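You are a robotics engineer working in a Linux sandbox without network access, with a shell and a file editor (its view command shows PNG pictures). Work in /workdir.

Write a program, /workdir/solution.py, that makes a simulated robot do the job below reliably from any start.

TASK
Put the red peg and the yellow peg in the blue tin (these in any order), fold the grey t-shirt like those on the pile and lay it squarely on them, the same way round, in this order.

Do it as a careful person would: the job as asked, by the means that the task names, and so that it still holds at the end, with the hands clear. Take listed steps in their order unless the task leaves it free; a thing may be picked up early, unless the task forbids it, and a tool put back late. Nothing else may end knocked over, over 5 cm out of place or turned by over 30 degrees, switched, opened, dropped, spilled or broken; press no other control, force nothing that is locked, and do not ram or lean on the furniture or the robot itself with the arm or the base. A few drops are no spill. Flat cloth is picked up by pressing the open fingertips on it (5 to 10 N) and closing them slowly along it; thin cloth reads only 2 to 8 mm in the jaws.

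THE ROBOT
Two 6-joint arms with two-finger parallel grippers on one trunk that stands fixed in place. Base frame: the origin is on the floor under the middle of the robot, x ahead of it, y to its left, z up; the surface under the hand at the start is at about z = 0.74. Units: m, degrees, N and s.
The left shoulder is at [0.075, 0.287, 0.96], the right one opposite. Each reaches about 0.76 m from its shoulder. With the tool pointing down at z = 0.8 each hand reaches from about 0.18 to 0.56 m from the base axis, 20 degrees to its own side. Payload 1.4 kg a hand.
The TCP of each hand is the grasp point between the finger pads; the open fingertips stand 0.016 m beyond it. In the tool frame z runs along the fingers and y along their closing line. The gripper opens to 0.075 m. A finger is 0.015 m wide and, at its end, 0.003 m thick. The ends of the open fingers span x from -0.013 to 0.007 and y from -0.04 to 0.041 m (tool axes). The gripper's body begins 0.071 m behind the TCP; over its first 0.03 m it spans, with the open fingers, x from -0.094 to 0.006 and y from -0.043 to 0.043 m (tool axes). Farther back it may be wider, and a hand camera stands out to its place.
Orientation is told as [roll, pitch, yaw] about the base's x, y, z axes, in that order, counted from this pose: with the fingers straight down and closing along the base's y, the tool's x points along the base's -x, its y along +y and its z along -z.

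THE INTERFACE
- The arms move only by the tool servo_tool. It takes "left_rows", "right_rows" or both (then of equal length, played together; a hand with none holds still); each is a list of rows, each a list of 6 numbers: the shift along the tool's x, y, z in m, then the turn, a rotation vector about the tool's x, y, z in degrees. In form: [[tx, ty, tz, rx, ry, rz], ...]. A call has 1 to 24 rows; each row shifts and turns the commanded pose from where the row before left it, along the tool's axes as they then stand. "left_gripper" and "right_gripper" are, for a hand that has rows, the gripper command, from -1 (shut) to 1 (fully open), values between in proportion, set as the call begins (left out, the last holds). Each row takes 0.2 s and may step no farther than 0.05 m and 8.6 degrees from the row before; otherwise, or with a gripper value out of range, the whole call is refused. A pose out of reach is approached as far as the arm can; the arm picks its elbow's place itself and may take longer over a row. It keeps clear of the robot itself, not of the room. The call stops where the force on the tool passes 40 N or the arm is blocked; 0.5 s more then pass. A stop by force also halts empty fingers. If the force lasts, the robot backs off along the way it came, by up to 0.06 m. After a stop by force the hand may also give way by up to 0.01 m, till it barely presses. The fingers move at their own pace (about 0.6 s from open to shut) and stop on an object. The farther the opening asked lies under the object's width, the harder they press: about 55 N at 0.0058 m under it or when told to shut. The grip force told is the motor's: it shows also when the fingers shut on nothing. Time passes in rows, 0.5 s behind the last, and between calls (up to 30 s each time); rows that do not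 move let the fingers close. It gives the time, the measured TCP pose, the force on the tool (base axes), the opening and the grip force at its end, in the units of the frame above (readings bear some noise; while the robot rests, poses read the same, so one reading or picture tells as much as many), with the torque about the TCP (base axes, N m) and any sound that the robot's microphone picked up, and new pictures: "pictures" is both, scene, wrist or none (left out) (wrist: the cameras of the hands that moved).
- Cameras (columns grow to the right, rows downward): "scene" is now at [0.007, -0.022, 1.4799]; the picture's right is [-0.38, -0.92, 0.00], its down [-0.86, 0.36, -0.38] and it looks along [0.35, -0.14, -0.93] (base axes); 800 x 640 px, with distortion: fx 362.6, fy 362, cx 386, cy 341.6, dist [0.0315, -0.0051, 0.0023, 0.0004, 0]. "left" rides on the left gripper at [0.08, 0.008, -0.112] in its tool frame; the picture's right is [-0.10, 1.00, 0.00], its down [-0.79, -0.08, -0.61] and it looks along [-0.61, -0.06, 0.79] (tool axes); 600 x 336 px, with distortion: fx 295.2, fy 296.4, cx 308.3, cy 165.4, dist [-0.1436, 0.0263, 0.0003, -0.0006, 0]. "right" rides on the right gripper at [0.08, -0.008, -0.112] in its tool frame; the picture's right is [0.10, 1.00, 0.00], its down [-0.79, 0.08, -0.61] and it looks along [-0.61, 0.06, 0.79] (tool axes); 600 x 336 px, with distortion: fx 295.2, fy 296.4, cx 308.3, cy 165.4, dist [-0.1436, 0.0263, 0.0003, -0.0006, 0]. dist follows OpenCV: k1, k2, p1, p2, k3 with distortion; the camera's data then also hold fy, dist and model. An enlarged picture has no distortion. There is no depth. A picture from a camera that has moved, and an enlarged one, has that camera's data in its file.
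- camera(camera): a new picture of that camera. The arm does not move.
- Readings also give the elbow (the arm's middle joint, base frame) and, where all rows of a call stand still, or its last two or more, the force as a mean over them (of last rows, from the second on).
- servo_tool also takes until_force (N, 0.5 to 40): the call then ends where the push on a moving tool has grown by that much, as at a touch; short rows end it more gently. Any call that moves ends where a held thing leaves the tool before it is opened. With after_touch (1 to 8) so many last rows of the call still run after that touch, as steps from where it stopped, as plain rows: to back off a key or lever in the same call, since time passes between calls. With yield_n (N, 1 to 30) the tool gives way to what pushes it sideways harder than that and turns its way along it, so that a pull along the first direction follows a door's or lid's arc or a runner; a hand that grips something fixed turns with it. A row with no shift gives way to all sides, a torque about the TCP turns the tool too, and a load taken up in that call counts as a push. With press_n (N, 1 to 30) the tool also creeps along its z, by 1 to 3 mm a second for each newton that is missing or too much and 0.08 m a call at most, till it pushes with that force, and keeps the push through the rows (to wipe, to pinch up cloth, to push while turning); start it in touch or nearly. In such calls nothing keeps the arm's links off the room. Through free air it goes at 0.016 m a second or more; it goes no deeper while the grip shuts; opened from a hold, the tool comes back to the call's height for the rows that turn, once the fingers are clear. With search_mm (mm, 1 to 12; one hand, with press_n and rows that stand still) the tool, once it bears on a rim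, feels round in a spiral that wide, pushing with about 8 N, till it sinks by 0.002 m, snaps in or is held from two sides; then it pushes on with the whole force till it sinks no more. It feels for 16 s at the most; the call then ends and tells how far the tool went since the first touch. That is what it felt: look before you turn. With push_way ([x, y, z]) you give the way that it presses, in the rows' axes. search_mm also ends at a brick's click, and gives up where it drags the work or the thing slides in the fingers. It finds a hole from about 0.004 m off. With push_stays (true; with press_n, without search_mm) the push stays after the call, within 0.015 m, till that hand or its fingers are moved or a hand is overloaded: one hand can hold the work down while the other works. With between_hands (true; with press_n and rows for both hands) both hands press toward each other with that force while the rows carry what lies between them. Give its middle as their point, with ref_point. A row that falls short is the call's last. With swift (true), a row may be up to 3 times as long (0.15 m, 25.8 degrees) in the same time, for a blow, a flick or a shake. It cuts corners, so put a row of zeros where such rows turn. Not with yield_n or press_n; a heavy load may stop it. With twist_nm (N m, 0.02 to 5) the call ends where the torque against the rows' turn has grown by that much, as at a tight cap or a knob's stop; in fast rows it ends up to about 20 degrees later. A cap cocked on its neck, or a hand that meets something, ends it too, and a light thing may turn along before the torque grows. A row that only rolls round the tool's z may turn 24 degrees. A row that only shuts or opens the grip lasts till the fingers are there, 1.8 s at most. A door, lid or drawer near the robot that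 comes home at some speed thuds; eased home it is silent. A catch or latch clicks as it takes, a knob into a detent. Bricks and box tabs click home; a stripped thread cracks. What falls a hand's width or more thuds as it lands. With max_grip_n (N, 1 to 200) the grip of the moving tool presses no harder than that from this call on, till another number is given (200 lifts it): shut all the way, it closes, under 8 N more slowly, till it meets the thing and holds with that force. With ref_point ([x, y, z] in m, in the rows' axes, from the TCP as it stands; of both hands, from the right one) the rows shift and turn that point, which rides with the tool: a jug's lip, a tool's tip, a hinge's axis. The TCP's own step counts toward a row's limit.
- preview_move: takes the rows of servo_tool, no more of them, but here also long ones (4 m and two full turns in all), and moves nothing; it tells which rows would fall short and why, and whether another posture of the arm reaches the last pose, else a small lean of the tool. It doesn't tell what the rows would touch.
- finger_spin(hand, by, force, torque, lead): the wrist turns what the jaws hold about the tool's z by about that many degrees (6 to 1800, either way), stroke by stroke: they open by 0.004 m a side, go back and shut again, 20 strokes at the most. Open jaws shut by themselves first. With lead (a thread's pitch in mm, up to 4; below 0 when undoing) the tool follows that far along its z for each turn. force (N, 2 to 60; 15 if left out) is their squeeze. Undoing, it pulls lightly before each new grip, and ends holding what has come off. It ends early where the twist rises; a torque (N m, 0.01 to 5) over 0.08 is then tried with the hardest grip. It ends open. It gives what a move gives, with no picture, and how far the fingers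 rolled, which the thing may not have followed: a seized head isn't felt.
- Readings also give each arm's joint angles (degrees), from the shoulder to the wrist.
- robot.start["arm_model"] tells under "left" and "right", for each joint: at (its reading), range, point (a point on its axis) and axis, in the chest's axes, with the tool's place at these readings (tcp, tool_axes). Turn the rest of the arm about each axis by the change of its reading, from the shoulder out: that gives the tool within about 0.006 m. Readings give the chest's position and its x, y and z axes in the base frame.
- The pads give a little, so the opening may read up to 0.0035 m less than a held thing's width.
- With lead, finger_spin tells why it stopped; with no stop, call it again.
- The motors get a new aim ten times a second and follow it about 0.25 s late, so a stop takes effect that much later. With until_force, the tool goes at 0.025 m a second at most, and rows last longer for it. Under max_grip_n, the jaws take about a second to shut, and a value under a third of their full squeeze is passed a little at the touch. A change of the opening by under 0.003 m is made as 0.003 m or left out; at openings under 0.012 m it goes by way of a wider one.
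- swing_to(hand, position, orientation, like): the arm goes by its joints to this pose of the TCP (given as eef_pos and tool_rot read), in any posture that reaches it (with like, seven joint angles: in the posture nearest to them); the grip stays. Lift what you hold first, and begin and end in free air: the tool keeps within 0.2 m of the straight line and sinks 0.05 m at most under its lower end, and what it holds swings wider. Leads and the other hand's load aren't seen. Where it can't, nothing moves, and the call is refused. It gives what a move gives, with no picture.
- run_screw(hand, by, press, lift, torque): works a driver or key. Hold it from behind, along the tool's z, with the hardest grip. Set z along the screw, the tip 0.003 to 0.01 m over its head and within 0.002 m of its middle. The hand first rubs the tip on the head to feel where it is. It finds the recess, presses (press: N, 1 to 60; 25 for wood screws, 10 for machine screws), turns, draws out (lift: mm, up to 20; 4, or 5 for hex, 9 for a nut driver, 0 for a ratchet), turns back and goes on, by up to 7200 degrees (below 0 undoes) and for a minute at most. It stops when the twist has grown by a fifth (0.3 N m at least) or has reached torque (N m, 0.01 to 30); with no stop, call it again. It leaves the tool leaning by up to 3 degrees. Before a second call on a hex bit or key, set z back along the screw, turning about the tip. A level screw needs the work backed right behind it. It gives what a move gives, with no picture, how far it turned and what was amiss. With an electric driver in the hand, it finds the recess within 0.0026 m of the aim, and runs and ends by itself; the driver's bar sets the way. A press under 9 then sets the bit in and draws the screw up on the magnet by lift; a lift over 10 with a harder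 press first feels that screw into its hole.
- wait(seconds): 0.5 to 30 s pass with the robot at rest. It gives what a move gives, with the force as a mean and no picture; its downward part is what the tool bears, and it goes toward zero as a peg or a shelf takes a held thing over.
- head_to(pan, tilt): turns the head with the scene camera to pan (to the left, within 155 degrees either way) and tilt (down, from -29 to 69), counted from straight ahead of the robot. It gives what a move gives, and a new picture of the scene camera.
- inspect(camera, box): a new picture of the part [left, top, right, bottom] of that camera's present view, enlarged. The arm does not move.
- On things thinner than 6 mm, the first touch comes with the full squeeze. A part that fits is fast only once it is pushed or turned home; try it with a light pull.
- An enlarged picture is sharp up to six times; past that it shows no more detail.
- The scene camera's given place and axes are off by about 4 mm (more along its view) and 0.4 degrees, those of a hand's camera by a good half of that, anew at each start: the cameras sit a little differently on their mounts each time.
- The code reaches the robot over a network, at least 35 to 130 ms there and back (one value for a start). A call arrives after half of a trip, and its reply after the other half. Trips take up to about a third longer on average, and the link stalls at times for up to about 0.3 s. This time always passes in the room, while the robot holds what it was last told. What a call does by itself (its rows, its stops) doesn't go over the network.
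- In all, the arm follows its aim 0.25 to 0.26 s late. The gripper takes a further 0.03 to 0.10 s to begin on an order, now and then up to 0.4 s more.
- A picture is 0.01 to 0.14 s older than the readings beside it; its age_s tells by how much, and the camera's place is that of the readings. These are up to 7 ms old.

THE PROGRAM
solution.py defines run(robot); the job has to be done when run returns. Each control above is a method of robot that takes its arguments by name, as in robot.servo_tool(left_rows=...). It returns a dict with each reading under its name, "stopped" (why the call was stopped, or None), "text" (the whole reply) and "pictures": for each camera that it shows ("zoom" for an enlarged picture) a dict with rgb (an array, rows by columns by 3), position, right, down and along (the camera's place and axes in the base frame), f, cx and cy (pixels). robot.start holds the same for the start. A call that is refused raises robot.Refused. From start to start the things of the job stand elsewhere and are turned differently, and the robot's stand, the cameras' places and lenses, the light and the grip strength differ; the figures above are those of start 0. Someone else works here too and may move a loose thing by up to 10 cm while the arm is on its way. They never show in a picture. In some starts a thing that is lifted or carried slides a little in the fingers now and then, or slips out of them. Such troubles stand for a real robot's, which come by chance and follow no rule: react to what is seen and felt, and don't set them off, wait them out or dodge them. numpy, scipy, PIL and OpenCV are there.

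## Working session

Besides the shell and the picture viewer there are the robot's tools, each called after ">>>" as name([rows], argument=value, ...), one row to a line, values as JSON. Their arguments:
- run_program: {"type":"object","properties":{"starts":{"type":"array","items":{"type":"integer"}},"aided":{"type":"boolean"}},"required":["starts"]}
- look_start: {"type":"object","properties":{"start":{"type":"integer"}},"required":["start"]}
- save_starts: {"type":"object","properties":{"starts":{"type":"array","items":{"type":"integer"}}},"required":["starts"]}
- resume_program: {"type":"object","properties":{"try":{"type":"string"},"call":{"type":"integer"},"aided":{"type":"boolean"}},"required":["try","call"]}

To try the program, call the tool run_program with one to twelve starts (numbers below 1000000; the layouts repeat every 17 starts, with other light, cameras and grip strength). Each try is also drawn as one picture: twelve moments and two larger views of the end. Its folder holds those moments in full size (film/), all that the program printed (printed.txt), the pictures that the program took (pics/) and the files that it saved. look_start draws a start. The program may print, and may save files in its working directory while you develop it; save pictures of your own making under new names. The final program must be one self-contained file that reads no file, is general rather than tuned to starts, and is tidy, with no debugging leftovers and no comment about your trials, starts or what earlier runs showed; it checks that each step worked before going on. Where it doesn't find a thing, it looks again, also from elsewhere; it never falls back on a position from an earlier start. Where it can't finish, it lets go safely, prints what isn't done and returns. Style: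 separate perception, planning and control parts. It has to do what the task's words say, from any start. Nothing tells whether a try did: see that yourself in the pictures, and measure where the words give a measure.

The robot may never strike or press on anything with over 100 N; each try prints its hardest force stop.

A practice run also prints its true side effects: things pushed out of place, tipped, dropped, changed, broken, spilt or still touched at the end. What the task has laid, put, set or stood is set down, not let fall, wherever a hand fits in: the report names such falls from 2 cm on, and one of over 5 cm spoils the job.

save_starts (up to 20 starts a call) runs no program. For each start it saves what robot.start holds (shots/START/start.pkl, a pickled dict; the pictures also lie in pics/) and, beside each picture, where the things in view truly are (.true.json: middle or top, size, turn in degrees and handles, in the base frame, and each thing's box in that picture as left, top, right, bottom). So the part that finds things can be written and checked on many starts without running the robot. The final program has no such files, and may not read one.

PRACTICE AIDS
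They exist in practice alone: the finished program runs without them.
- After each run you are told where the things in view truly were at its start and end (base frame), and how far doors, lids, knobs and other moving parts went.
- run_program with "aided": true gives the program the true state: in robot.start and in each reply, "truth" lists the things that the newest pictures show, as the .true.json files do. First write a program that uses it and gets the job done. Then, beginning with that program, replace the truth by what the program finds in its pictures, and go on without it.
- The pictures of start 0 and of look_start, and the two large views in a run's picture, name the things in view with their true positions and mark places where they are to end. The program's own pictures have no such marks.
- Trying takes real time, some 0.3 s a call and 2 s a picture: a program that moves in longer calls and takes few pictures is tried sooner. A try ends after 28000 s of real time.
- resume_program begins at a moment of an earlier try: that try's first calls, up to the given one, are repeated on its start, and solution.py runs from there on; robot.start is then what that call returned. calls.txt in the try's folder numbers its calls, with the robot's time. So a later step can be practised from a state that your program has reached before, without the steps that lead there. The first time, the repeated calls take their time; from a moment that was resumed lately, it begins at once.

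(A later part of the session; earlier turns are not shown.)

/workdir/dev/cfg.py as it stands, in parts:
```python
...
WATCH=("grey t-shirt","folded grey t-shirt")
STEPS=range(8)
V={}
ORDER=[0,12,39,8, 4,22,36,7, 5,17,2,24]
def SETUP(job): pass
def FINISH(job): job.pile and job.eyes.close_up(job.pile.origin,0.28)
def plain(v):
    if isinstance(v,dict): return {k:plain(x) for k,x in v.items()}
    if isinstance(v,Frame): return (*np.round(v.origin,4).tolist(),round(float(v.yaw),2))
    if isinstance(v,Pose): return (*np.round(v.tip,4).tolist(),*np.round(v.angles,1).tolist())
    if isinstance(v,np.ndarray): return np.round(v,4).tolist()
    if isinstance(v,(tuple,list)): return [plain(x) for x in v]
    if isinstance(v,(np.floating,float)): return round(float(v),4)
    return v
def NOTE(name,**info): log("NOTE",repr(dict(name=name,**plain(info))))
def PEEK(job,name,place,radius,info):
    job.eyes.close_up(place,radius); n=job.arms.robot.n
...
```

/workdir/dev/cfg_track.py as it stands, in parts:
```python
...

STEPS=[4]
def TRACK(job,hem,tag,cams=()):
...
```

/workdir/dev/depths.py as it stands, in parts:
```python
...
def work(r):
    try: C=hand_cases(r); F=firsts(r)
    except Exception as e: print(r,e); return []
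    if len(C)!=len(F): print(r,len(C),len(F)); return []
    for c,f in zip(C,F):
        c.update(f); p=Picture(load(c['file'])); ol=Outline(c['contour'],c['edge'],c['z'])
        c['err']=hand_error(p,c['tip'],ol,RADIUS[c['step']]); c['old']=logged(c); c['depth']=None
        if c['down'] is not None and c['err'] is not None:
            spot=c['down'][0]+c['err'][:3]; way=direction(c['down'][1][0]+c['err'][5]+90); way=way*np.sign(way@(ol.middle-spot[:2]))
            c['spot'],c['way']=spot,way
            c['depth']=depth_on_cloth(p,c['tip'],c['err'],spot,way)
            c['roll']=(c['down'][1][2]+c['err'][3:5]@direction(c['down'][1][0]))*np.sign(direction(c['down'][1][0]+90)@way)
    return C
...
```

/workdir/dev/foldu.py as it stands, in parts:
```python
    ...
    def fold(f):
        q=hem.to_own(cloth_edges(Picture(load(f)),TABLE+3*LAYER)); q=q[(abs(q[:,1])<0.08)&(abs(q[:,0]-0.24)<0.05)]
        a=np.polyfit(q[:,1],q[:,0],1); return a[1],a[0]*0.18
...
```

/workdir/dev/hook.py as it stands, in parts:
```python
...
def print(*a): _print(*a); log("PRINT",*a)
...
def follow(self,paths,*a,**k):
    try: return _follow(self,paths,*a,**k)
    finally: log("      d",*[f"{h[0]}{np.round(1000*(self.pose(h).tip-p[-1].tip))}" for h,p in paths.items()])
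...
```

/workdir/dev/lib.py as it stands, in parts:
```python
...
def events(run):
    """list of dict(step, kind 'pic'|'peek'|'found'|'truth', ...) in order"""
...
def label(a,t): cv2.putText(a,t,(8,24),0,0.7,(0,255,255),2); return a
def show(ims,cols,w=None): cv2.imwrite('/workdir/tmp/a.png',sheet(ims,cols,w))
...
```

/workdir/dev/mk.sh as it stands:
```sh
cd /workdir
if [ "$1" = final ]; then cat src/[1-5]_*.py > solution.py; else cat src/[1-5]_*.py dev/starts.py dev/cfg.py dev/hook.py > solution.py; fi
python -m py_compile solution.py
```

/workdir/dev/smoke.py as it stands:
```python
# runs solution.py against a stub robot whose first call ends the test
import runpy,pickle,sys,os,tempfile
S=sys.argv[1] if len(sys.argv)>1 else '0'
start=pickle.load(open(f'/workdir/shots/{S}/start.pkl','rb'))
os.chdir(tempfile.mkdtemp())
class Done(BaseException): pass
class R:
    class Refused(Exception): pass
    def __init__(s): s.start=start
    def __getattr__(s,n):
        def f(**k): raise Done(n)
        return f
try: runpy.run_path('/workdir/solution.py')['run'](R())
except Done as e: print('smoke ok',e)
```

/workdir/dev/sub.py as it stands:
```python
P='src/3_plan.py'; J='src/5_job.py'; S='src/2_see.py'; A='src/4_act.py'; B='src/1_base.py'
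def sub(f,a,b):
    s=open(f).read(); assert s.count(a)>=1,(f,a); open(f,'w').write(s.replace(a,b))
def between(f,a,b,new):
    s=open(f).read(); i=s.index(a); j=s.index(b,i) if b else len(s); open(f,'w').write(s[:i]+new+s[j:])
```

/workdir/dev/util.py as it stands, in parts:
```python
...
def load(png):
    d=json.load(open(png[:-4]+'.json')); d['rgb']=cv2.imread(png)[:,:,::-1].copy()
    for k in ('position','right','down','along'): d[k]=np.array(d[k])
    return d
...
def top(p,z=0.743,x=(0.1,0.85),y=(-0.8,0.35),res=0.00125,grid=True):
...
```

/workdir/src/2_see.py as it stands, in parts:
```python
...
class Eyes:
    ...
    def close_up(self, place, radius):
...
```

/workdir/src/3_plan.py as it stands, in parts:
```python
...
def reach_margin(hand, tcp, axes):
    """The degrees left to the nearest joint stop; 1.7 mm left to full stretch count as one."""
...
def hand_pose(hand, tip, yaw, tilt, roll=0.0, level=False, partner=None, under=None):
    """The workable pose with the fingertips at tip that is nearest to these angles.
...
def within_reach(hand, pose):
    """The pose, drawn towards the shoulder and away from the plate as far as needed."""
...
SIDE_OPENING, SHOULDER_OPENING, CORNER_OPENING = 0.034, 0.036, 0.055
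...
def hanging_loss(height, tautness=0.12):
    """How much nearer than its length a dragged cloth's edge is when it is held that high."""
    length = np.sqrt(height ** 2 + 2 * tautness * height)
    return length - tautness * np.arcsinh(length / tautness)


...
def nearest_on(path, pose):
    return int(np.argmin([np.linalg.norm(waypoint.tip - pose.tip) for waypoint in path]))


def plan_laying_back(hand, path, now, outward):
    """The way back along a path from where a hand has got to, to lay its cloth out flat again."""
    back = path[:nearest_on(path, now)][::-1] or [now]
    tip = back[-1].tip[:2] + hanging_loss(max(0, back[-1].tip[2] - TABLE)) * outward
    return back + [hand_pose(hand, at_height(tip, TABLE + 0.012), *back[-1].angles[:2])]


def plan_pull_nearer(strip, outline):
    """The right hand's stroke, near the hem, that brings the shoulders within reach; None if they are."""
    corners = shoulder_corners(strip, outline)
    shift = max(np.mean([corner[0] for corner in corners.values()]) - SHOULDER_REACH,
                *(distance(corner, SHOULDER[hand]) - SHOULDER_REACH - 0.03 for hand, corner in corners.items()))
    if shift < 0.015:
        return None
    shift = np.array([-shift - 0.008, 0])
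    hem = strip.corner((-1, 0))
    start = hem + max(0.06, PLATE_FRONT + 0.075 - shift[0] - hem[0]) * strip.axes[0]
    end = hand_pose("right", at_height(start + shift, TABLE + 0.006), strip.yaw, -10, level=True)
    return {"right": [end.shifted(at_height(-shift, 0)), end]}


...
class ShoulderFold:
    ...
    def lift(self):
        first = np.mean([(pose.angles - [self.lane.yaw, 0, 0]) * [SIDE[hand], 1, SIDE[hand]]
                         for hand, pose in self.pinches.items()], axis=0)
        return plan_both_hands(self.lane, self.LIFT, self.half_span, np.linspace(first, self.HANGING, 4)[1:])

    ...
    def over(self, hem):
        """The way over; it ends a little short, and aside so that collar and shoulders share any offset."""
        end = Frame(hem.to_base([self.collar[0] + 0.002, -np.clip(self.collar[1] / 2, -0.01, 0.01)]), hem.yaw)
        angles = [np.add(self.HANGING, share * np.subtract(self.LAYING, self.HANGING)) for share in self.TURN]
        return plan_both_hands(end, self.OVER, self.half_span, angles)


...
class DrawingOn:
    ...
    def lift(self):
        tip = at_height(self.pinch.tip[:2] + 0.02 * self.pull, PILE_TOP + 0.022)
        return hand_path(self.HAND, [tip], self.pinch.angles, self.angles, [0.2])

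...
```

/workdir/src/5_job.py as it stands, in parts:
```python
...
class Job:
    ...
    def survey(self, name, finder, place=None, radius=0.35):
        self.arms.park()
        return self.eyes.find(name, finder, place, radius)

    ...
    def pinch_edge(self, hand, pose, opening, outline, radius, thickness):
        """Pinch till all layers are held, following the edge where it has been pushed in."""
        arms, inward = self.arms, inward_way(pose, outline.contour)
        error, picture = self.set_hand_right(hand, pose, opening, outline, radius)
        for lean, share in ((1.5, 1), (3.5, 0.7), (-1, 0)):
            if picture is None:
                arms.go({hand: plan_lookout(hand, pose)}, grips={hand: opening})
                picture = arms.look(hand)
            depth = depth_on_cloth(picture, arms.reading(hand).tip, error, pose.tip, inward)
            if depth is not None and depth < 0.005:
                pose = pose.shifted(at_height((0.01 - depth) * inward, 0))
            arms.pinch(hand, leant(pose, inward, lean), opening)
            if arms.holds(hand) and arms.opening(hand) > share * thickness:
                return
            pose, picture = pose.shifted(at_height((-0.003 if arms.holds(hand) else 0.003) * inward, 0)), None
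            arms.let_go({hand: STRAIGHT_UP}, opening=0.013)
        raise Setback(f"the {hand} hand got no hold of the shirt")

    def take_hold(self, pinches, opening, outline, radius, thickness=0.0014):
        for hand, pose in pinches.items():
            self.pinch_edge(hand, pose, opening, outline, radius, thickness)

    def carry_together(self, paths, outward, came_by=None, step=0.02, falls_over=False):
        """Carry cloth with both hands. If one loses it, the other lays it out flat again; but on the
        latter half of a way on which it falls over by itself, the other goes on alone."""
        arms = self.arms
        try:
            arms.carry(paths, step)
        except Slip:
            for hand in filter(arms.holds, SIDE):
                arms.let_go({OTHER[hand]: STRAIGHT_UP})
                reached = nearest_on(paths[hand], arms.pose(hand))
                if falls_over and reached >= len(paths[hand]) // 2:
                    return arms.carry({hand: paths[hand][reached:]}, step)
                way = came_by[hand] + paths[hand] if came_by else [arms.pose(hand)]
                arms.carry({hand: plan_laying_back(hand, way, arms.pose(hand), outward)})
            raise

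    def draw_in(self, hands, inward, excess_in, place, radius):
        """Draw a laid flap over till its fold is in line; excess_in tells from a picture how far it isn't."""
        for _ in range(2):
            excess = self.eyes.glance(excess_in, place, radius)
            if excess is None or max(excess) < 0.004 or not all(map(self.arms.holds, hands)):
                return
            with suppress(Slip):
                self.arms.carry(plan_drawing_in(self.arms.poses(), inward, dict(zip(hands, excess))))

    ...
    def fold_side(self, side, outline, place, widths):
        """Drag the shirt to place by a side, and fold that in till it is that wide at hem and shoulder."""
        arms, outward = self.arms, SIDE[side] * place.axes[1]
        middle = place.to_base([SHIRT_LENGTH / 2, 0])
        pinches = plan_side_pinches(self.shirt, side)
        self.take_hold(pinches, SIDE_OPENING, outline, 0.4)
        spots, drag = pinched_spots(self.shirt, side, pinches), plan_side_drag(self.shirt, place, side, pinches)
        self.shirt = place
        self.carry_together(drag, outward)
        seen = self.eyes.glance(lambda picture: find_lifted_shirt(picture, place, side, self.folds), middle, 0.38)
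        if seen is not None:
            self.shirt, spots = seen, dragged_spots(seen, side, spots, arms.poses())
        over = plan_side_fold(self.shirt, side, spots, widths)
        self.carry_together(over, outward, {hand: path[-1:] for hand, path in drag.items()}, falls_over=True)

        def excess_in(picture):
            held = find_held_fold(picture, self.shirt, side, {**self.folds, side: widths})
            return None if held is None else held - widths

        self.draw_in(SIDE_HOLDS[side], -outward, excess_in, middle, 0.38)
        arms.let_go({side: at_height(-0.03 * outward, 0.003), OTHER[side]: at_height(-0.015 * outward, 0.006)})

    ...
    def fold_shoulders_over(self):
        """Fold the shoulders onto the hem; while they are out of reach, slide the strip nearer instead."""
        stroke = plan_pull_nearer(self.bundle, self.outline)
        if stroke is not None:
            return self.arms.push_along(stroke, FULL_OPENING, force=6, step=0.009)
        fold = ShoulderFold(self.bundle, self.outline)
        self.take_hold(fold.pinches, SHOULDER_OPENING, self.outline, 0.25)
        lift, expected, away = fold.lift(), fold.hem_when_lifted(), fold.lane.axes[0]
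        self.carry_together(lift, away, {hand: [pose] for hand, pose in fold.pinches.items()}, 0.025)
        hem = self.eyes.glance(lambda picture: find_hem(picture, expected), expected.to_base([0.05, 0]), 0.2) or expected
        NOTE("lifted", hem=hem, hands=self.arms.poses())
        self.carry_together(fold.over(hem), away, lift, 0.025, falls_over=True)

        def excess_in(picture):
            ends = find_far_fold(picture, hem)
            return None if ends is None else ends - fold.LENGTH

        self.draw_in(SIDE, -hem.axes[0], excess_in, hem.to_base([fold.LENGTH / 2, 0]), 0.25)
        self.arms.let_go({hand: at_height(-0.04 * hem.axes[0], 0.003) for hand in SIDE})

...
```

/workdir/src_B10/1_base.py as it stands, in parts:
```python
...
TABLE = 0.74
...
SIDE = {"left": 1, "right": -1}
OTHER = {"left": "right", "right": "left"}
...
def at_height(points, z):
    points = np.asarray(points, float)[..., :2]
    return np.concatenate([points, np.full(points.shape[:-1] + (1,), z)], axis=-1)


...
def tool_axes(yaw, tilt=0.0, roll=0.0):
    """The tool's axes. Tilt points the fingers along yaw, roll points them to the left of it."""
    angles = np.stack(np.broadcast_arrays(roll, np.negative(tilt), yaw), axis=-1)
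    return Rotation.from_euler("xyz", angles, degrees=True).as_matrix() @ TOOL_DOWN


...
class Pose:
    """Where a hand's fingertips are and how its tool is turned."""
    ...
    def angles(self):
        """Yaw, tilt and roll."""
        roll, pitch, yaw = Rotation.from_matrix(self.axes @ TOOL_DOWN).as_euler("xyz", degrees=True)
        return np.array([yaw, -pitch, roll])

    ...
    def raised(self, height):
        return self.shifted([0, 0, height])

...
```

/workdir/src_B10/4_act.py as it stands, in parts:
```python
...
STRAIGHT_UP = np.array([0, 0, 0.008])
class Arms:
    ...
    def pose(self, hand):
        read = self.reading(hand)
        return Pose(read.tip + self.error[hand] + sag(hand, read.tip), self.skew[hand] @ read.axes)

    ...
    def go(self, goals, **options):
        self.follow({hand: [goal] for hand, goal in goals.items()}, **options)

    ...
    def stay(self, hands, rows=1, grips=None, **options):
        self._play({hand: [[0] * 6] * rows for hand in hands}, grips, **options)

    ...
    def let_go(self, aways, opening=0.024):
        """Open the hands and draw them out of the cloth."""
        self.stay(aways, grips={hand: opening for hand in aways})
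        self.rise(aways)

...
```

View /workdir/tmp/b.png

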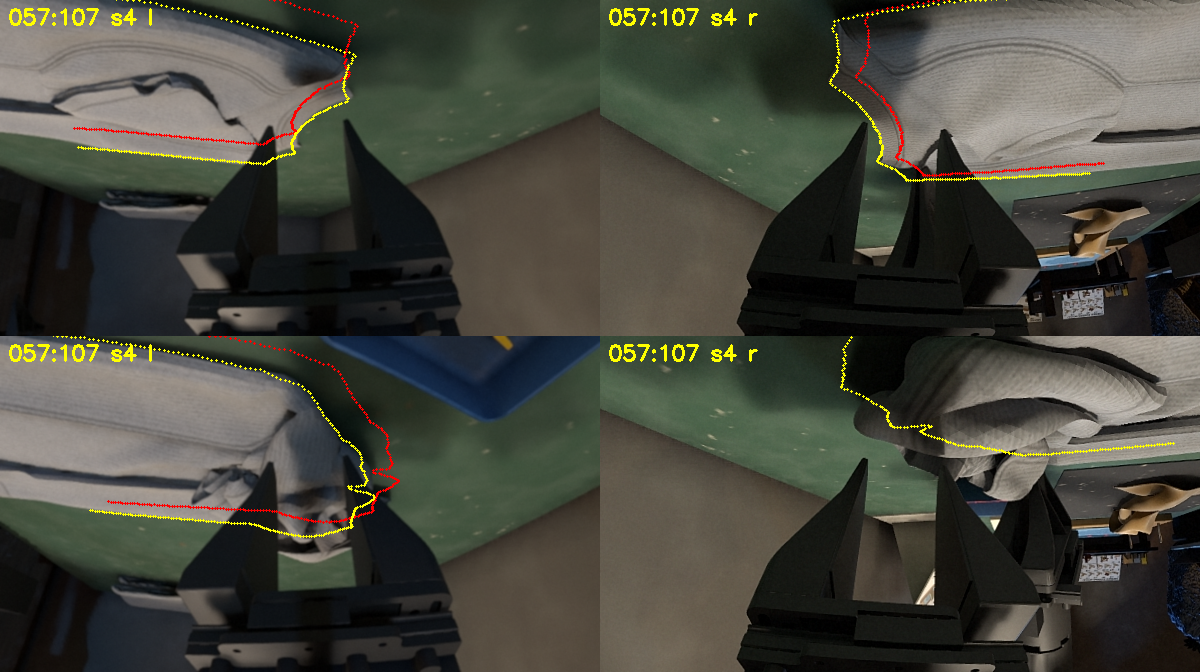

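```bash
cd /workdir && sed -i "s/c\['err'\]=hand_error(p,c\['tip'\],ol,RADIUS\[c\['step'\]\])/c['err']=hand_error(p,c['tip'],ol,RADIUS[c['step']],0.5)/" dev/depths.py && tail -6 dev/depths.py && OMP_NUM_THREADS=1 python dev/depths.py '050_start*' '055_start*' '056_start*' '057_start*' | tail -3; python - <<'EOF'
import pickle,numpy as np
C=pickle.load(open('/workdir/tmp/depths.pkl','rb'))
for h in('left','right'):
    rows=[(c['w'][0],c['name'],None if c['depth'] is None else round(c['depth']*1000),round(c['roll'],1),round(c['down'][1][1]),round((c['down'][0][2]+c['err'][2]-0.74)*1000)) for c in C if c['step']=='4' and c['hand']==h and c.get('w') and c['err'] is not None and c['down'] is not None]
    print(h); print(*[' '.join(map(str,r)) for r in sorted(rows)],sep=' | ')
EOF
```

```text
            c['roll']=(c['down'][1][2]+c['err'][3:5]@direction(c['down'][1][0]))*np.sign(direction(c['down'][1][0]+90)@way)
    return C
if __name__=='__main__':
    R=[r for p in sys.argv[1:] for r in runs(p)]
    with Pool(4) as P: C=sum(P.map(work,R),[])
    pickle.dump(C,open('/workdir/tmp/depths.pkl','wb')); print(len(C))
371
left
0.0 050:0 19 4.8 47 10 | 0.0 050:4 18 2.8 48 8 | 0.0 056:33 21 3.7 49 8 | 0.0 057:106 25 4.9 47 10 | 1.5 055:25 29 2.6 46 7 | 1.6 055:11 18 5.2 39 4 | 1.6 056:33 18 5.7 49 6 | 1.8 055:3 24 3.7 41 5 | 2.2 056:29 22 4.2 40 6 | 2.3 050:22 22 3.7 47 0 | 2.4 056:26 25 3.2 49 -1 | 2.4 057:102 25 5.0 46 2 | 2.4 057:110 27 3.9 51 4 | 2.5 056:20 22 3.9 46 -4 | 2.7 057:104 28 2.7 46 4 | 2.9 057:112 29 5.8 40 6 | 3.1 055:14 25 4.8 44 2 | 3.4 056:3 25 3.8 44 5 | 3.5 050:5 22 3.2 44 2 | 3.5 055:16 22 3.8 50 1 | 3.5 057:111 25 3.4 51 -4 | 3.5 057:6 23 2.9 44 1 | 3.6 050:36 14 3.0 43 0 | 3.6 056:12 28 4.4 45 -3 | 3.6 057:113 25 4.9 39 6 | 3.7 055:10 25 5.8 47 2 | 3.7 055:15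 27 2.6 49 7 | 3.7 057:115 26 5.5 44 6 | 3.8 050:24 23 4.3 51 2 | 3.8 056:19 25 5.5 48 0 | 3.9 056:14 25 4.3 43 1 | 3.9 057:109 22 3.9 50 0 | 4.0 050:12 19 5.4 46 -5 | 4.0 056:23 21 4.9 40 -6 | 4.0 057:106 None 5.8 48 4 | 4.1 057:103 28 3.3 40 0 | 4.2 050:17 20 4.4 43 3 | 4.2 050:2 17 1.7 49 7 | 4.2 050:39 23 4.9 44 -7 | 4.2 050:7 18 5.1 46 -3 | 4.3 056:9 22 4.1 45 0 | 4.6 055:1 22 2.9 42 -3 | 4.6 055:13 24 4.8 40 -4 | 4.6 057:107 27 3.4 28 4 | 4.7 050:8 17 3.9 50 1 | 4.8 055:41 29 2.1 47 1 | 4.8 057:107 23 4.6 43 0 | 4.9 056:31 27 3.4 40 19
right
0.0 050:17 14 3.9 31 -2 | 0.0 055:25 21 3.3 29 1 | 0.0 057:102 26 7.0 30 4 | 1.1 050:36 12 5.0 31 2 | 1.5 057:102 23 4.0 28 3 | 1.6 057:110 25 4.9 33 2 | 1.6 057:112 22 4.4 38 -4 | 1.8 057:103 23 4.4 42 -4 | 1.8 057:107 23 4.1 31 0 | 2.0 057:109 23 5.2 29 1 | 2.0 057:110 None 6.5 36 1 | 2.1 055:13 23 3.6 39 -3 | 2.3 055:15 24 4.6 26 0 | 2.4 050:2 16 5.5 27 -5 | 2.4 056:31 27 5.4 39 3 | 2.5 057:106 22 4.7 34 1 | 2.6 055:14 24 2.9 33 -1 | 2.6 057:112 26 8.2 36 -2 | 2.9 056:3 23 3.0 33 -4 | 3.0 055:1 23 3.0 38 -5 | 3.0 055:11 22 3.6 32 0 | 3.1 056:9 21 3.9 34 0 | 3.2 050:12 15 3.6 38 -6 | 3.2 050:22 20 3.6 29 -2 | 3.2 050:39 23 4.8 31 2 | 3.2 056:33 25 3.4 38 6 | 3.4 055:3 25 2.7 35 -1 | 3.4 055:41 21 3.2 33 -1 | 3.4 056:19 21 5.0 32 2 | 3.5 057:111 22 4.3 35 -5 | 3.6 056:14 21 3.8 35 0 | 3.6 056:20 23 3.5 37 -1 | 3.6 056:26 21 4.3 33 -4 | 3.6 057:104 20 4.2 27 -1 | 3.7 050:0 11 7.4 30 -7 | 3.7 050:5 21 3.0 32 -3 | 3.7 055:10 22 3.7 35 -5 | 3.8 050:4 18 6.2 36 -6 | 3.8 055:16 21 3.5 35 -6 | 3.8 056:23 None 2.8 34 -5 | 3.8 057:6 22 4.7 36 -4 | 4.0 050:7 10 4.0 36 2 | 4.2 050:8 16 5.2 33 -1 | 4.2 056:29 21 7.4 40 0 | 4.2 057:102 26 2.7 23 2 | 4.3 050:24 23 3.8 28 0 | 4.3 057:115 21 3.4 37 -3 | 4.4 056:12 23 4.8 37 -6 | 4.4 057:113 22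 3.8 36 -1
```

```bash
cd /workdir && sed -n 36,100p dev/hook.py; cat dev/starts.py | cut -c1-200 | head -20; ls dev; grep "^== 4" runs/057_start{107,104,111}/log.txt | cut -c1-220
```

```text
    def __init__(s, r): s.r = r; s.start = r.start; s.Refused = r.Refused; s.n = 0; s.truth = None; s.pics = []
    def __getattr__(s, name):
        def call(**k):
            r = getattr(s.r, name)(**k); s.n += 1; s.last = r
            o = f"{s.n:3d} {r.get('clock', 0):6.1f} {name[:5]}"
            if name == "servo_tool":
                for h in SIDE:
                    if h + "_rows" in k:
                        a = tool_axes(r[h + "_tool_rot"][2], -r[h + "_tool_rot"][1], r[h + "_tool_rot"][0])
                        p = Pose(np.array(r[h + "_eef_pos"]) + tip_offset(a), a)
                        o += f" {h[0]}{len(k[h + '_rows'])} {np.round(p.tip, 3)} {np.round(p.angles)} F{np.round(r[h + '_ft_force'])} w{r[h + '_grip_width'] * 1000:.1f} g{r[h + '_grasp_force']:.0f}"
                if "press_n" in k: o += " P"
            for c in r.get("pictures", {}): o += " pic:" + c
            log(o, r.get("stopped") or "")
            for l in r["text"].split("\n"):
                if l and not l.startswith(("left_", "right_", "clock", "chest", "head", "left joints", "right joints", "stops so", "stopped in")) and name == "servo_tool": log("      !", l[:250])
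            if r.get("truth") and ("scene" in r["pictures"] or "zoom" in r["pictures"]):
                t = [(t["name"], t.get("own_corners"), t.get("neck"), t.get("top_z"), t.get("corners"), t.get("centre")) if t["name"] == "grey t-shirt" else (t["name"], t.get("centre", t.get("top")), t["yaw"], t.get("tilt")) for t in r["truth"] if t["name"] in WATCH]
                if t != s.truth and t: log("      T", *t)
                s.truth = t
            return r
        return call
def run(robot):
    robot = Proxy(robot); job = Job(robot)
    SETUP(job)
    for i, (name, *step) in enumerate(job.steps()):
        if i not in STEPS: continue
        log(f"== {i} {name}; after call {robot.n}; tin={short(job.tin)} shirt={short(job.shirt)} bundle={short(job.bundle)} pile={short(job.pile)}")
        try:
            if not job.attempt(name,*step): print("GAVE UP",name); break
        except Exception:
            log(traceback.format_exc()); print("CRASH", traceback.format_exc()[-600:]); break
    log(f"== end; after call {robot.n}; tin={short(job.tin)} shirt={short(job.shirt)} bundle={short(job.bundle)} pile={short(job.pile)}")
    try: job.make_safe() if any(job.arms.opening(h)<0.02 for h in SIDE) else job.arms.park(); FINISH(job)
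    except Exception as e: print('END',e)
STARTS={322.7: 3, 431.1: 39, 441.6: 8, 320.4: 42, 374.6: 5, 426.6: 17, 376.8: 10, 416.3: 21, 361.5: 9, 418.2: 2, 381.6: 11, 375.1: 25, 437.1: 13, 329.3: 6, 367.7: 14, 390.9: 19, 342.6: 29, 403.5: 24, 
def which(job):
    p=job.arms.robot.start['pictures']
    return STARTS.get(round(p['scene']['f'],2),0) if 'scene' in p else 0
aside.py
cal.py
cal2.py
cal3.py
cases.py
cfg.py
cfg_flip.py
cfg_peg.py
cfg_plain.py
cfg_track.py
cuffs.py
depths.py
dry.py
exp.py
exp_b.py
extent.py
fitarm.py
fitmap.py
flips.py
foldu.py
handcases.py
handfit.py
handfit2.py
handview.py
hang.py
heights.py
holds.py
hook.py
kin0.py
laid.py
laidu.py
lib.py
lifted.py
list.py
mid.py
mk.sh
mkstarts.py
necks.py
offs.py
parts.py
peeks.py
pegs.py
pinches.py
retries.py
score.py
seq.py
shirts.py
show.py
side.py
smoke.py
stages.py
starts.py
sub.py
surv.py
t1.py
t2.py
t3.py
t4.py
t5.py
t6.py
t7.py
tinfit.py
tins.py
topv.py
trail.py
trail2.py
util.py
widths.py
runs/057_start107/log.txt:== 4 fold its shoulders over; after call 115; tin=Box([0.5862 0.1823],-7.2,[0.104 0.094]) shirt=Frame([ 0.2324 -0.0341],-2.7) bundle=None pile=None
runs/057_start104/log.txt:== 4 fold its shoulders over; after call 122; tin=Box([0.7503 0.1273],-12.4,[0.104 0.094]) shirt=Frame([ 0.2543 -0.0616],-2.8) bundle=None pile=None
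runs/057_start111/log.txt:== 4 fold its shoulders over; after call 121; tin=Box([0.6544 0.1282],0.5,[0.104 0.094]) shirt=Frame([ 0.2402 -0.0877],-2.7) bundle=None pile=None
```

```bash
cd /workdir && python - <<'EOF'
exec(open('dev/sub.py').read())
sub(J,"for lean, share in ((1.5, 1), (3.5, 0.7), (-1, 0)):","for lean, share in ((1.5, 1), (3.5, 1), (-1, 0.9), (1.5, 0.7), (3.5, 0)):")
sub(J,"self.take_hold(fold.pinches, SHOULDER_OPENING, self.outline, 0.25)","self.take_hold(fold.pinches, SHOULDER_OPENING, self.outline, 0.25, thickness=0.0022)")
sub(J,"""        self.carry_together(lift, away, {hand: [pose] for hand, pose in fold.pinches.items()}, 0.025)
""","""        for part in (slice(0, 1), slice(1, None)):      # a poor hold shows before much is lifted
            self.carry_together({hand: path[part] for hand, path in lift.items()}, away, step=0.025)
""")
sub(J,"self.carry_together(fold.over(hem), away, lift, 0.025, falls_over=True)","self.carry_together(fold.over(hem), away, lift, step=0.025)")
sub(J,"""        self.carry_together(over, outward, {hand: path[-1:] for hand, path in drag.items()}, falls_over=True)
""","""        self.carry_together(over, outward, drag)
""")
between(J,"    def carry_together(","    def draw_in(",'''    def carry_together(self, paths, outward, lifted_by=None, step=0.02):
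        """Carry cloth with both hands; lifted_by are the paths before, if these take it over a fold.

        If one hand loses it, the other lays it out flat again; but on the latter half of the
        way over, where it falls over by itself, the other goes on alone.
        """
        arms = self.arms
        try:
            arms.carry(paths, step)
        except Slip:
            for hand in filter(arms.holds, SIDE):
                arms.let_go({OTHER[hand]: STRAIGHT_UP})
                reached = nearest_on(paths[hand], arms.pose(hand))
                if lifted_by and reached >= len(paths[hand]) // 2:
                    return arms.carry({hand: paths[hand][reached:]}, step)
                back = paths[hand][:reached][::-1] + lifted_by[hand][-1:] if lifted_by else [arms.pose(hand)]
                arms.carry({hand: back + [plan_laying_out(hand, back[-1], outward)]})
            raise

''')
between(P,"def plan_laying_back(","def plan_pull_nearer(",'''def plan_laying_out(hand, lifted, outward):
    """The pose that lays cloth out flat again, which a hand has dragged that high."""
    tip = lifted.tip[:2] + hanging_loss(max(0, lifted.tip[2] - TABLE)) * outward
    return within_reach(hand, hand_pose(hand, at_height(tip, TABLE + 0.012), *lifted.angles[:2]))


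''')
open('dev/cfg_slip.py','w').write(open('dev/cfg_plain.py').read().replace("STEPS=range(8)","STEPS=[4]").replace("def SETUP(job): pass","""def SETUP(job):
    job.outline=job.survey("shirt",find_shirt,np.array([0.48,-0.06]),0.4)
    carry=job.arms.carry; n=[0]
    def slipping(paths,step=0.02):
        n[0]+=1
        if n[0]==2:
            job.arms.follow({h:p[:1] for h,p in paths.items()},must_arrive=False)
            job.arms.stay([SLIPS],grips={SLIPS:0.02}); job.arms.go({SLIPS:job.arms.pose(SLIPS).raised(0.05)},must_arrive=False); job.arms.stay([SLIPS],grips={SLIPS:0})
            paths={h:p[1:] for h,p in paths.items()}
        return carry(paths,step)
    job.arms.carry=slipping
SLIPS='right'""").replace("def FINISH(job): job.pile and job.eyes.close_up(job.pile.origin,0.28)","def FINISH(job): job.eyes.close_up(np.array([0.42,-0.06]),0.3)"))
EOF
cp dev/cfg_plain.py dev/cfg.py; sh dev/mk.sh && python dev/smoke.py 7 | tail -1; cp dev/cfg_slip.py dev/cfg.py; sh dev/mk.sh
```

```text
smoke ok servo_tool
```

>>> resume_program(try="057_start107", call=115, aided=true)

```text
start 107: the program ran to its end; ended at 389 s after 127 calls; force stops 1, the hardest at 40 N; side effects: none; picture: runs/058_start107/film.png
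truly, at the start (base frame, m): red peg middle [0.237, 0.036, 0.748], turned -25.0 degrees; peg tin top [0.586, 0.18, 0.744], turned -97.0 degrees; yellow peg middle [0.376, 0.063, 0.748], turned -90.0 degrees; grey t-shirt middle [0.444, -0.18, 0.742], its own corners (two of the hem, then the upper outer ends) [[0.184, -0.362, 0.742], [0.184, 0.002, 0.743], [0.571, 0.095, 0.743], [0.571, -0.455, 0.743]], the middle of its top edge [0.668, -0.18, 0.742], 100% lying open; hessian middle [0.332, 0.334, 0.759], its own corners [[0.314, 0.443, 0.743], [0.346, 0.346, 0.743], [0.417, 0.236, 0.743], [0.229, 0.319, 0.743]], 35% lying open; blue tin middle [0.586, 0.18, 0.757], turned -97.0 degrees; short fence middle [0.53, 0.37, 0.758], turned -90.0 degrees; short fence middle [0.58, 0.37, 0.758], turned -90.0 degrees
truly, at the end (base frame, m): red peg middle [0.585, 0.197, 0.752], turned -10.0 degrees; peg tin top [0.585, 0.18, 0.744], turned -98.0 degrees; yellow peg middle [0.582, 0.172, 0.752], turned -6.0 degrees; grey t-shirt middle [0.425, -0.022, 0.754], its own corners (two of the hem, then the upper outer ends) [[0.332, -0.097, 0.753], [0.282, -0.008, 0.756], [0.436, -0.016, 0.75], [0.404, -0.187, 0.754]], the middle of its top edge [0.356, -0.028, 0.746], 32% lying open; hessian middle [0.332, 0.334, 0.759], its own corners [[0.314, 0.443, 0.743], [0.346, 0.346, 0.743], [0.417, 0.236, 0.743], [0.229, 0.319, 0.743]], 35% lying open; folded grey t-shirt middle [0.39, -0.578, 0.771], turned -89.0 degrees; short fence middle [0.53, 0.37, 0.758], turned -90.0 degrees; folded grey t-shirt middle [0.4, -0.586, 0.75], turned -92.0 degrees; long fence middle [0.495, 0.635, 0.759], turned -90.0 degrees; short fence middle [0.58, 0.37, 0.758], turned -90.0 degrees
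While trying to fold its shoulders over: a move was stopped (stopped in row 1 (right hand): the force on the tool passed its limit at 40 N (the readings are from after the stop); the commanded pose is now the measured one).
While trying to fold its shoulders over: the shirt slipped out of the right hand.
```

```bash
cd /workdir && grep -v "^      T\|^      d" runs/058_start107/log.txt | cut -c1-170 | grep -v "wait\|inspe\|camer" | sed -n 14,110p; python - <<'EOF'
exec(open('/workdir/dev/lib.py').read())
E=[e for e in events('runs/058_start107') if e['cam']=='zoom' and any(f.startswith('find_shirt') for f in e['found'])]
show([label(top(load(e['file']),0.748,(0.12,0.72),(-0.26,0.18),res=0.0016),str(i)) for i,e in enumerate(E)],4)
EOF
```

```text
  9  188.4 servo r2 [ 0.346 -0.034  0.741] [ -4. -10.   1.] F[-0. -1. 10.] w75.0 g0 P 
 10  191.4 servo r12 [ 0.244 -0.031  0.742] [ -3. -10.   1.] F[ 3. -1. 11.] w75.0 g0 P 
 11  192.8 servo r4 [ 0.244 -0.028  0.804] [-3. -9.  1.] F[ 1.  0. -1.] w75.0 g0 
 12  198.1 servo r24 [ 0.123 -0.565  0.967] [-82.  10.  -1.] F[ 2. -2.  1.] w75.0 g0 
 13  199.4 servo r3 [ 0.065 -0.57   0.976] [-89.  11.  -1.] F[ 0. -1. -1.] w75.0 g0 
   > find_shirt: Outline(area 0.0864)
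   > fit_box: Box([ 0.3734 -0.0453],-4.7,[0.4717 0.21  ])
 15  204.6 servo l22 [0.586 0.011 0.796] [-67.  38.  -3.] F[-0.  0.  1.] w36.0 g0 
   > fit [ -3.  11. -10.] [2.7 0.2 0.8] 126 0.9 
   > depth_on_cloth: 0.021999999999999992
 18  207.0 servo l3 [ 0.599 -0.004  0.774] [-68.  42.  -4.] F[ 0. -0.  1.] w36.0 g0 
 19  208.3 servo l4 [ 0.596 -0.006  0.752] [-68.  43.  -5.] F[ 4. -1.  5.] w35.8 g0 P 
 20  209.3 servo l2 [ 0.596 -0.006  0.751] [-68.  43.  -6.] F[-3.  1.  4.] w36.0 g0 P 
 21  211.2 servo l1 [ 0.598 -0.01   0.749] [-68.  44.  -6.] F[3. 1. 9.] w12.2 g0 P 
 22  216.7 servo l1 [ 0.598 -0.011  0.75 ] [-68.  44.  -6.] F[2. 1. 7.] w4.3 g12 
 23  222.3 servo r24 [ 0.57  -0.2    0.868] [58. 24.  1.] F[-4.  0. -1.] w36.0 g0 
 24  223.7 servo r4 [ 0.575 -0.136  0.798] [68. 24.  3.] F[-4. -1. -0.] w36.0 g0 
   > fit [-20.   2.  -4.] [-1.5 -1.1 -1.8] 106 0.75 
   > depth_on_cloth: 0.021999999999999992
 27  226.0 servo r3 [ 0.604 -0.14   0.768] [65. 34.  4.] F[ 0. -0.  0.] w36.0 g0 
 28  227.4 servo r4 [ 0.602 -0.138  0.745] [65. 34.  5.] F[ 0. -0.  2.] w36.0 g0 P 
 29  228.3 servo r2 [ 0.602 -0.137  0.743] [64. 34.  5.] F[-2. -3.  9.] w35.8 g0 P 
 30  229.3 servo r1 [ 0.604 -0.134  0.743] [64. 35.  6.] F[-4. -2.  7.] w12.2 g2 P 
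 31  230.5 servo r1 [ 0.605 -0.132  0.744] [64. 36.  6.] F[ 0. -1.  8.] w1.8 g58 
 32  232.3 servo r1 [ 0.606 -0.132  0.746] [64. 36.  6.] F[1. 0. 1.] w12.7 g0 
 33  233.7 servo r4 [ 0.608 -0.132  0.801] [65. 36.  5.] F[-1.  0. -2.] w12.7 g0 
 34  234.6 servo r2 [ 0.607 -0.136  0.8  ] [67. 31.  4.] F[-2. -1.  2.] w35.7 g0 
      ! right hand out of reach, approached as far as the arm can: row 2 (row 2: the arm can't take that pose from this posture; short by 0.005 m and 4.0 degrees)
   > depth_on_cloth: 0.024999999999999994
 37  236.4 servo r3 [ 0.58  -0.142  0.772] [64. 26. 10.] F[ 2.  1. -1.] w35.7 g0 stopped in row 1 (right hand): the force on the tool passed its limit at 40 N (the readin
PRINT While trying to fold its shoulders over: a move was stopped (stopped in row 1 (right hand): the force on the tool passed its limit at 40 N (the readings are from af
 38  237.1 servo l1 [ 0.599 -0.012  0.752] [-69.  45.  -5.] F[-1.  0.  2.] w4.2 g11 
 39  238.1 servo l1 [ 0.6   -0.013  0.752] [-69.  45.  -5.] F[ 4. -1.  3.] w20.1 g0 
 40  239.5 servo l4 [ 0.599 -0.01   0.811] [-69.  47.  -5.] F[ 2. -1. -2.] w20.3 g0 
 41  240.4 servo r1 [ 0.582 -0.142  0.772] [64. 27. 10.] F[-1. -1. -1.] w51.7 g0 
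 42  241.8 servo r4 [ 0.578 -0.144  0.837] [60. 33. 10.] F[4. 0. 0.] w51.7 g0 
 43  247.3 servo l24 [0.312 0.413 0.968] [ 8. 15. -2.] F[2. 1. 1.] w20.3 g0 r24 [ 0.134 -0.566  0.935] [-70.  13.   3.] F[-0. -1.  1.] w51.7 g0 
 44  248.7 servo l4 [0.253 0.42  0.985] [20. 10. -1.] F[1. 0. 1.] w20.3 g0 r4 [ 0.069 -0.565  0.948] [-88.   9.   2.] F[ 0.  1. -0.] w51.7 g0 
   > find_shirt: Outline(area 0.0896)
   > fit_box: Box([ 0.3873 -0.0478],-4.9,[0.4733 0.212 ])
 46  253.9 servo l22 [0.589 0.01  0.795] [-70.  42.  -4.] F[-5.  3. -0.] w36.2 g0 
   > fit [ -3.   8. -10.] [2.7 0.2 1.1] 133 0.92 
   > depth_on_cloth: 0.026999999999999996
 49  256.3 servo l3 [ 0.598 -0.007  0.774] [-73.  49.  -5.] F[-5.  1.  0.] w36.2 g0 
 50  257.6 servo l4 [ 0.6   -0.008  0.751] [-74.  50.  -4.] F[-4.  2.  3.] w36.2 g0 P 
 51  258.6 servo l2 [ 0.601 -0.01   0.75 ] [-74.  51.  -4.] F[-5.  3.  6.] w36.2 g0 P 
 52  260.1 servo l1 [ 0.602 -0.012  0.75 ] [-74.  51.  -4.] F[ 1. -1. 10.] w12.0 g1 P 
 53  260.9 servo l1 [ 0.603 -0.012  0.75 ] [-74.  51.  -4.] F[ 2. -2. 12.] w4.0 g58 
 54  266.6 servo r24 [ 0.589 -0.235  0.868] [52. 29.  2.] F[-1. -0. -1.] w35.7 g0 
 55  268.1 servo r5 [ 0.597 -0.137  0.797] [67. 30.  3.] F[-5. -1.  0.] w35.7 g0 
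   > fit [-14.   2.  -4.] [-1.5 -0.1  0.9] 92 0.82 
   > depth_on_cloth: 0.021999999999999992
 58  270.5 servo r3 [ 0.615 -0.135  0.768] [63. 34.  4.] F[1. 0. 0.] w35.7 g0 
 59  271.8 servo r4 [ 0.613 -0.133  0.745] [61. 35.  5.] F[-2. -2.  5.] w35.7 g0 P 
 60  272.8 servo r2 [ 0.612 -0.131  0.745] [61. 35.  6.] F[ 3. -1.  8.] w35.5 g0 P 
 61  273.7 servo r1 [ 0.612 -0.13   0.745] [61. 36.  6.] F[ 3. -1.  8.] w12.0 g3 P 
 62  279.3 servo r1 [ 0.613 -0.128  0.745] [61. 37.  6.] F[ 1. -1.  5.] w4.0 g11 
 63  280.6 servo l3 [ 0.596 -0.01   0.785] [-77.  40.   4.] F[ 4. -2. -1.] w4.0 g58 r3 [ 0.593 -0.133  0.782] [64. 34.  0.] F[ 4.  2. -1.] w3.7 g11 
 64  281.4 servo l1 [ 0.597 -0.005  0.796] [-76.  38.   5.] F[ 1. -1. -2.] w4.0 g58 r1 [ 0.597 -0.134  0.791] [64. 35. -1.] F[ 5.  1. -2.] w3.7 g10 
 65  283.1 servo l4 [ 0.6   -0.005  0.885] [-70.  42.   7.] F[ 3. -2.  1.] w3.9 g58 r4 [ 0.604 -0.132  0.882] [65. 35. -4.] F[5. 1. 1.] w3.7 g10 
 66  284.1 servo r1 [ 0.604 -0.133  0.881] [65. 35. -5.] F[ 3.  0. -1.] w19.8 g0 
 67  285.1 servo r2 [ 0.61  -0.131  0.937] [66. 36. -7.] F[-4. -1. -1.] w19.8 g0 
 68  286.0 servo r1 [ 0.605 -0.133  0.936] [65. 35. -5.] F[-4. -1. -1.] w0.0 g45 
 69  287.4 servo l4 [ 0.617 -0.009  0.968] [-70.  48.  15.] F[-1.  0. -1.] w3.9 g58 r4 [ 0.61  -0.138  0.953] [63. 41. -6.] F[5. 0. 1.] w0.0 g44 
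 70  288.3 servo r1 [ 0.614 -0.137  0.957] [63. 42. -7.] F[-3. -1. -0.] w24.0 g0 
 71  289.9 servo r4 [ 0.616 -0.136  1.026] [ 64.  47. -11.] F[-1.  1. -1.] w24.0 g0 
 72  293.1 servo l13 [ 0.702 -0.006  0.77 ] [-66.  49.  27.] F[-4.  2.  3.] w3.9 g58 
 73  293.8 servo l1 [ 0.705 -0.006  0.767] [-66.  49.  28.] F[-3.  2.  6.] w3.7 g58 
PRINT While trying to fold its shoulders over: the shirt slipped out of the right hand.
 74  294.6 servo l1 [ 0.707 -0.005  0.767] [-66.  49.  29.] F[-6.  3.  6.] w3.7 g58 
 75  295.7 servo l1 [ 0.709 -0.005  0.768] [-66.  49.  29.] F[-5.  1.  4.] w19.8 g0 
 76  297.3 servo l4 [ 0.706 -0.002  0.822] [-64.  51.  27.] F[ 4. -2. -2.] w19.8 g0 
 77  298.3 servo r1 [ 0.615 -0.136  1.03 ] [ 64.  47. -11.] F[-4.  0. -2.] w40.0 g0 
 78  299.7 servo r4 [ 0.612 -0.136  1.089] [ 57.  54. -13.] F[4. 1. 3.] w40.0 g0 
 79  305.0 servo l24 [0.349 0.42  0.963] [ 5. 17.  5.] F[2. 2. 1.] w19.8 g0 r24 [ 0.155 -0.564  0.98 ] [-64.  18.  -1.] F[-1. -2.  0.] w40.0 g0 
 80  306.6 servo l5 [0.253 0.425 0.984] [19. 10.  0.] F[1. 1. 1.] w19.8 g0 r5 [ 0.066 -0.561  0.96 ] [-89.  10.   1.] F[-1. -0.  2.] w40.0 g0 
   > find_shirt: Outline(area 0.0865)
   > fit_box: Box([ 0.5178 -0.0163],3.5,[0.4514 0.211 ])
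 82  312.3 servo r24 [ 0.36  -0.025  0.861] [ 4. -9.  1.] F[-3. -2.  0.] w75.0 g0 
 83  313.2 servo r2 [ 0.353 -0.028  0.785] [  4. -11.  -0.] F[-1.  0.  1.] w75.0 g0 
 84  314.8 servo r5 [ 0.355 -0.024  0.741] [  3. -10.   1.] F[ 4.  2. 11.] w75.0 g0 P 
 85  315.7 servo r2 [ 0.355 -0.024  0.741] [  3. -10.   1.] F[3. 3. 9.] w75.0 g0 P 
 86  318.3 servo r10 [ 0.269 -0.024  0.742] [  4. -10.   0.] F[4. 0. 8.] w75.0 g0 P 
 87  319.7 servo r4 [ 0.27  -0.021  0.803] [ 4. -9.  1.] F[ 0.  0. -1.] w75.0 g0 
 88  325.2 servo r24 [ 0.125 -0.565  0.965] [-81.   9.  -0.] F[ 1. -2.  0.] w75.0 g0 
 89  326.3 servo r3 [ 0.067 -0.569  0.974] [-89.  10.  -1.] F[ 1. -1. -1.] w75.0 g0 
   > find_shirt: Outline(area 0.0881)
   > fit_box: Box([ 0.439  -0.0221],1.7,[0.4556 0.2091])
 91  331.6 servo l22 [0.646 0.036 0.802] [-59.  49.  -3.] F[-6.  1. -1.] w35.8 g0 
   > fit [0. 0. 0.] [0. 0. 0.] 117 0.5 UNTRUSTED
 94  335.5 servo l11 [0.639 0.037 0.84 ] [-61.  49.  -3.] F[-2.  0.  1.] w35.8 g0 
   > fit [ -5.  11. -16.] [1.4 0.6 2.2] 111 0.56 
   > depth_on_cloth: 0.01899999999999999
 97  338.1 servo l4 [0.651 0.022 0.781] [-55.  49.  -3.] F[1. 0. 1.] w35.8 g0 
 98  339.4 servo l4 [0.653 0.022 0.757] [-53.  49.  -4.] F[1. 0. 2.] w35.8 g0 P 
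 99  340.4 servo l2 [0.654 0.021 0.755] [-53.  50.  -4.] F[0. 0. 5.] w35.8 g0 P 
100  341.7 servo l1 [0.657 0.018 0.755] [-53.  51.  -4.] F[-2. -0.  6.] w10.0 g1 P 
```

View /workdir/tmp/a.png

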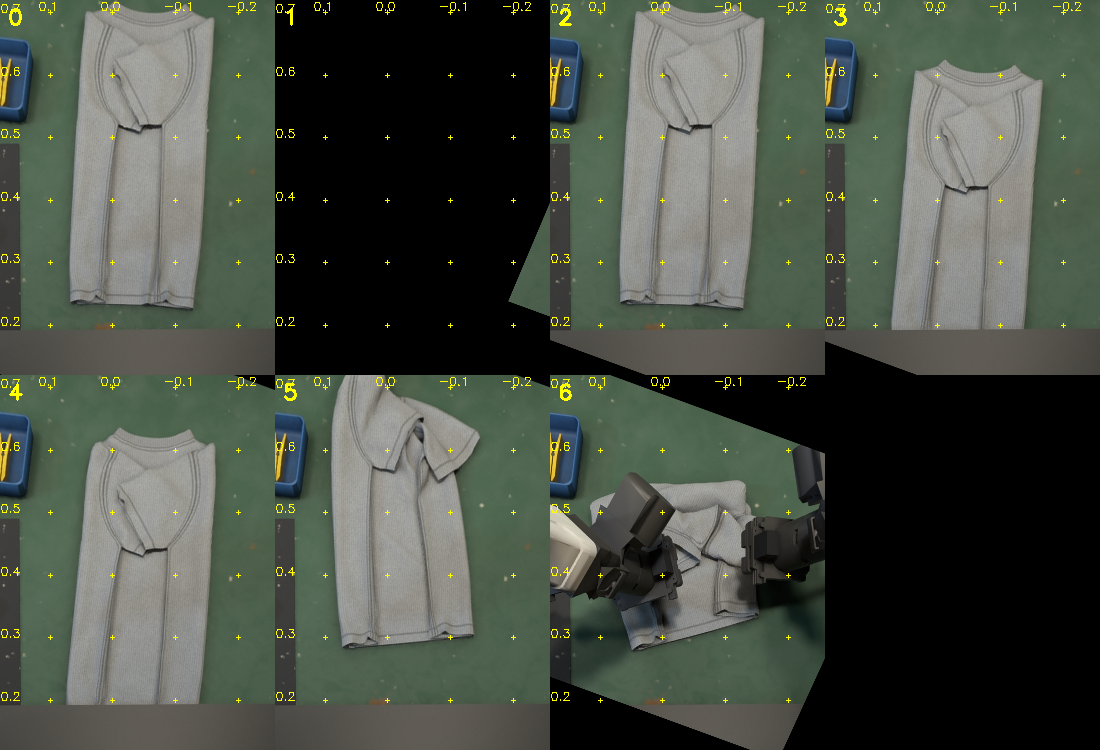

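```bash
cd /workdir && grep -n "^ *3[2-7] \|^ *14[6-9]\|^ *15[0-3]" runs/058_start107/calls.txt | cut -c1-420; grep -A3 "^ 3[3-7] " runs/058_start107/log.txt | cut -c1-330; grep -c "out of reach" runs/057_start*/log.txt | tr '\n' ' '; grep -h -B1 "out of reach" runs/057_start*/log.txt | cut -c1-230 | head -30; python - <<'EOF'
exec(open('/workdir/dev/lib.py').read())
for tip,a in (([0.606,-0.132,0.746],(64,36,6)),([0.608,-0.132,0.801],(65,36,5)),([0.607,-0.136,0.8],(67,31,4)),([0.604,-0.14,0.768],(65,34,4)),([0.575,-0.136,0.798],(68,24,3))):
    p=Pose(np.array(tip),tool_axes(*a)); print(tip,a,reach_margin('right',p.tcp,p.axes))
EOF
```

```text
32:32 37.6 s inspect
33:33 42.0 s servo_tool
34:34 43.0 s wait
35:35 43.1 s camera
36:36 44.2 s servo_tool
37:37 45.6 s servo_tool
146:146 230.5 s servo_tool
147:147 232.3 s servo_tool
148:148 233.7 s servo_tool
149:149 234.6 s servo_tool
150:150 235.7 s wait
151:151 235.7 s camera
152:152 236.4 s servo_tool
153:153 237.1 s servo_tool
 33  233.7 servo r4 [ 0.608 -0.132  0.801] [65. 36.  5.] F[-1.  0. -2.] w12.7 g0 
      d r[  1.  -0. -14.]
 34  234.6 servo r2 [ 0.607 -0.136  0.8  ] [67. 31.  4.] F[-2. -1.  2.] w35.7 g0 
      ! right hand out of reach, approached as far as the arm can: row 2 (row 2: the arm can't take that pose from this posture; short by 0.005 m and 4.0 degrees)
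      d r[ 2.  4. 12.]
 35  235.7 wait 
 36    0.0 camer pic:right 
   > depth_on_cloth: 0.024999999999999994
 37  236.4 servo r3 [ 0.58  -0.142  0.772] [64. 26. 10.] F[ 2.  1. -1.] w35.7 g0 stopped in row 1 (right hand): the force on the tool passed its limit at 40 N (the readings are from after the stop); the commanded pose is now the measured one
      d r[-25.  -2.   8.]
PRINT While trying to fold its shoulders over: a move was stopped (stopped in row 1 (right hand): the force on the tool passed its limit at 40 N (the readings are from after the stop); the commanded pose is now the measured one).
 38  237.1 servo l1 [ 0.599 -0.012  0.752] [-69.  45.  -5.] F[-1.  0.  2.] w4.2 g11 
runs/057_start102/log.txt:0 runs/057_start103/log.txt:0 runs/057_start104/log.txt:0 runs/057_start106/log.txt:0 runs/057_start107/log.txt:0 runs/057_start109/log.txt:0 runs/057_start110/log.txt:0 runs/057_start111/log.txt:0 runs/057_start112/log.txt:1 runs/057_start113/log.txt:0 runs/057_start115/log.txt:0 runs/057_start6/log.txt:0 150  252.3 servo r2 [ 0.599 -0.086  0.8  ] [66. 33.  6.] F[-2. -1.  1.] w36.5 g0 
      ! right hand out of reach, approached as far as the arm can: row 2 (row 2: the arm can't take that pose from this posture; short by 0.005 m and 6.0 degrees)
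[0.606, -0.132, 0.746] (64, 36, 6) 11.176698173491994
[0.608, -0.132, 0.801] (65, 36, 5) 7.145535793435198
[0.607, -0.136, 0.8] (67, 31, 4) 0.48731467519935734
[0.604, -0.14, 0.768] (65, 34, 4) 12.092643990260566
[0.575, -0.136, 0.798] (68, 24, 3) 9.938482903223234
```

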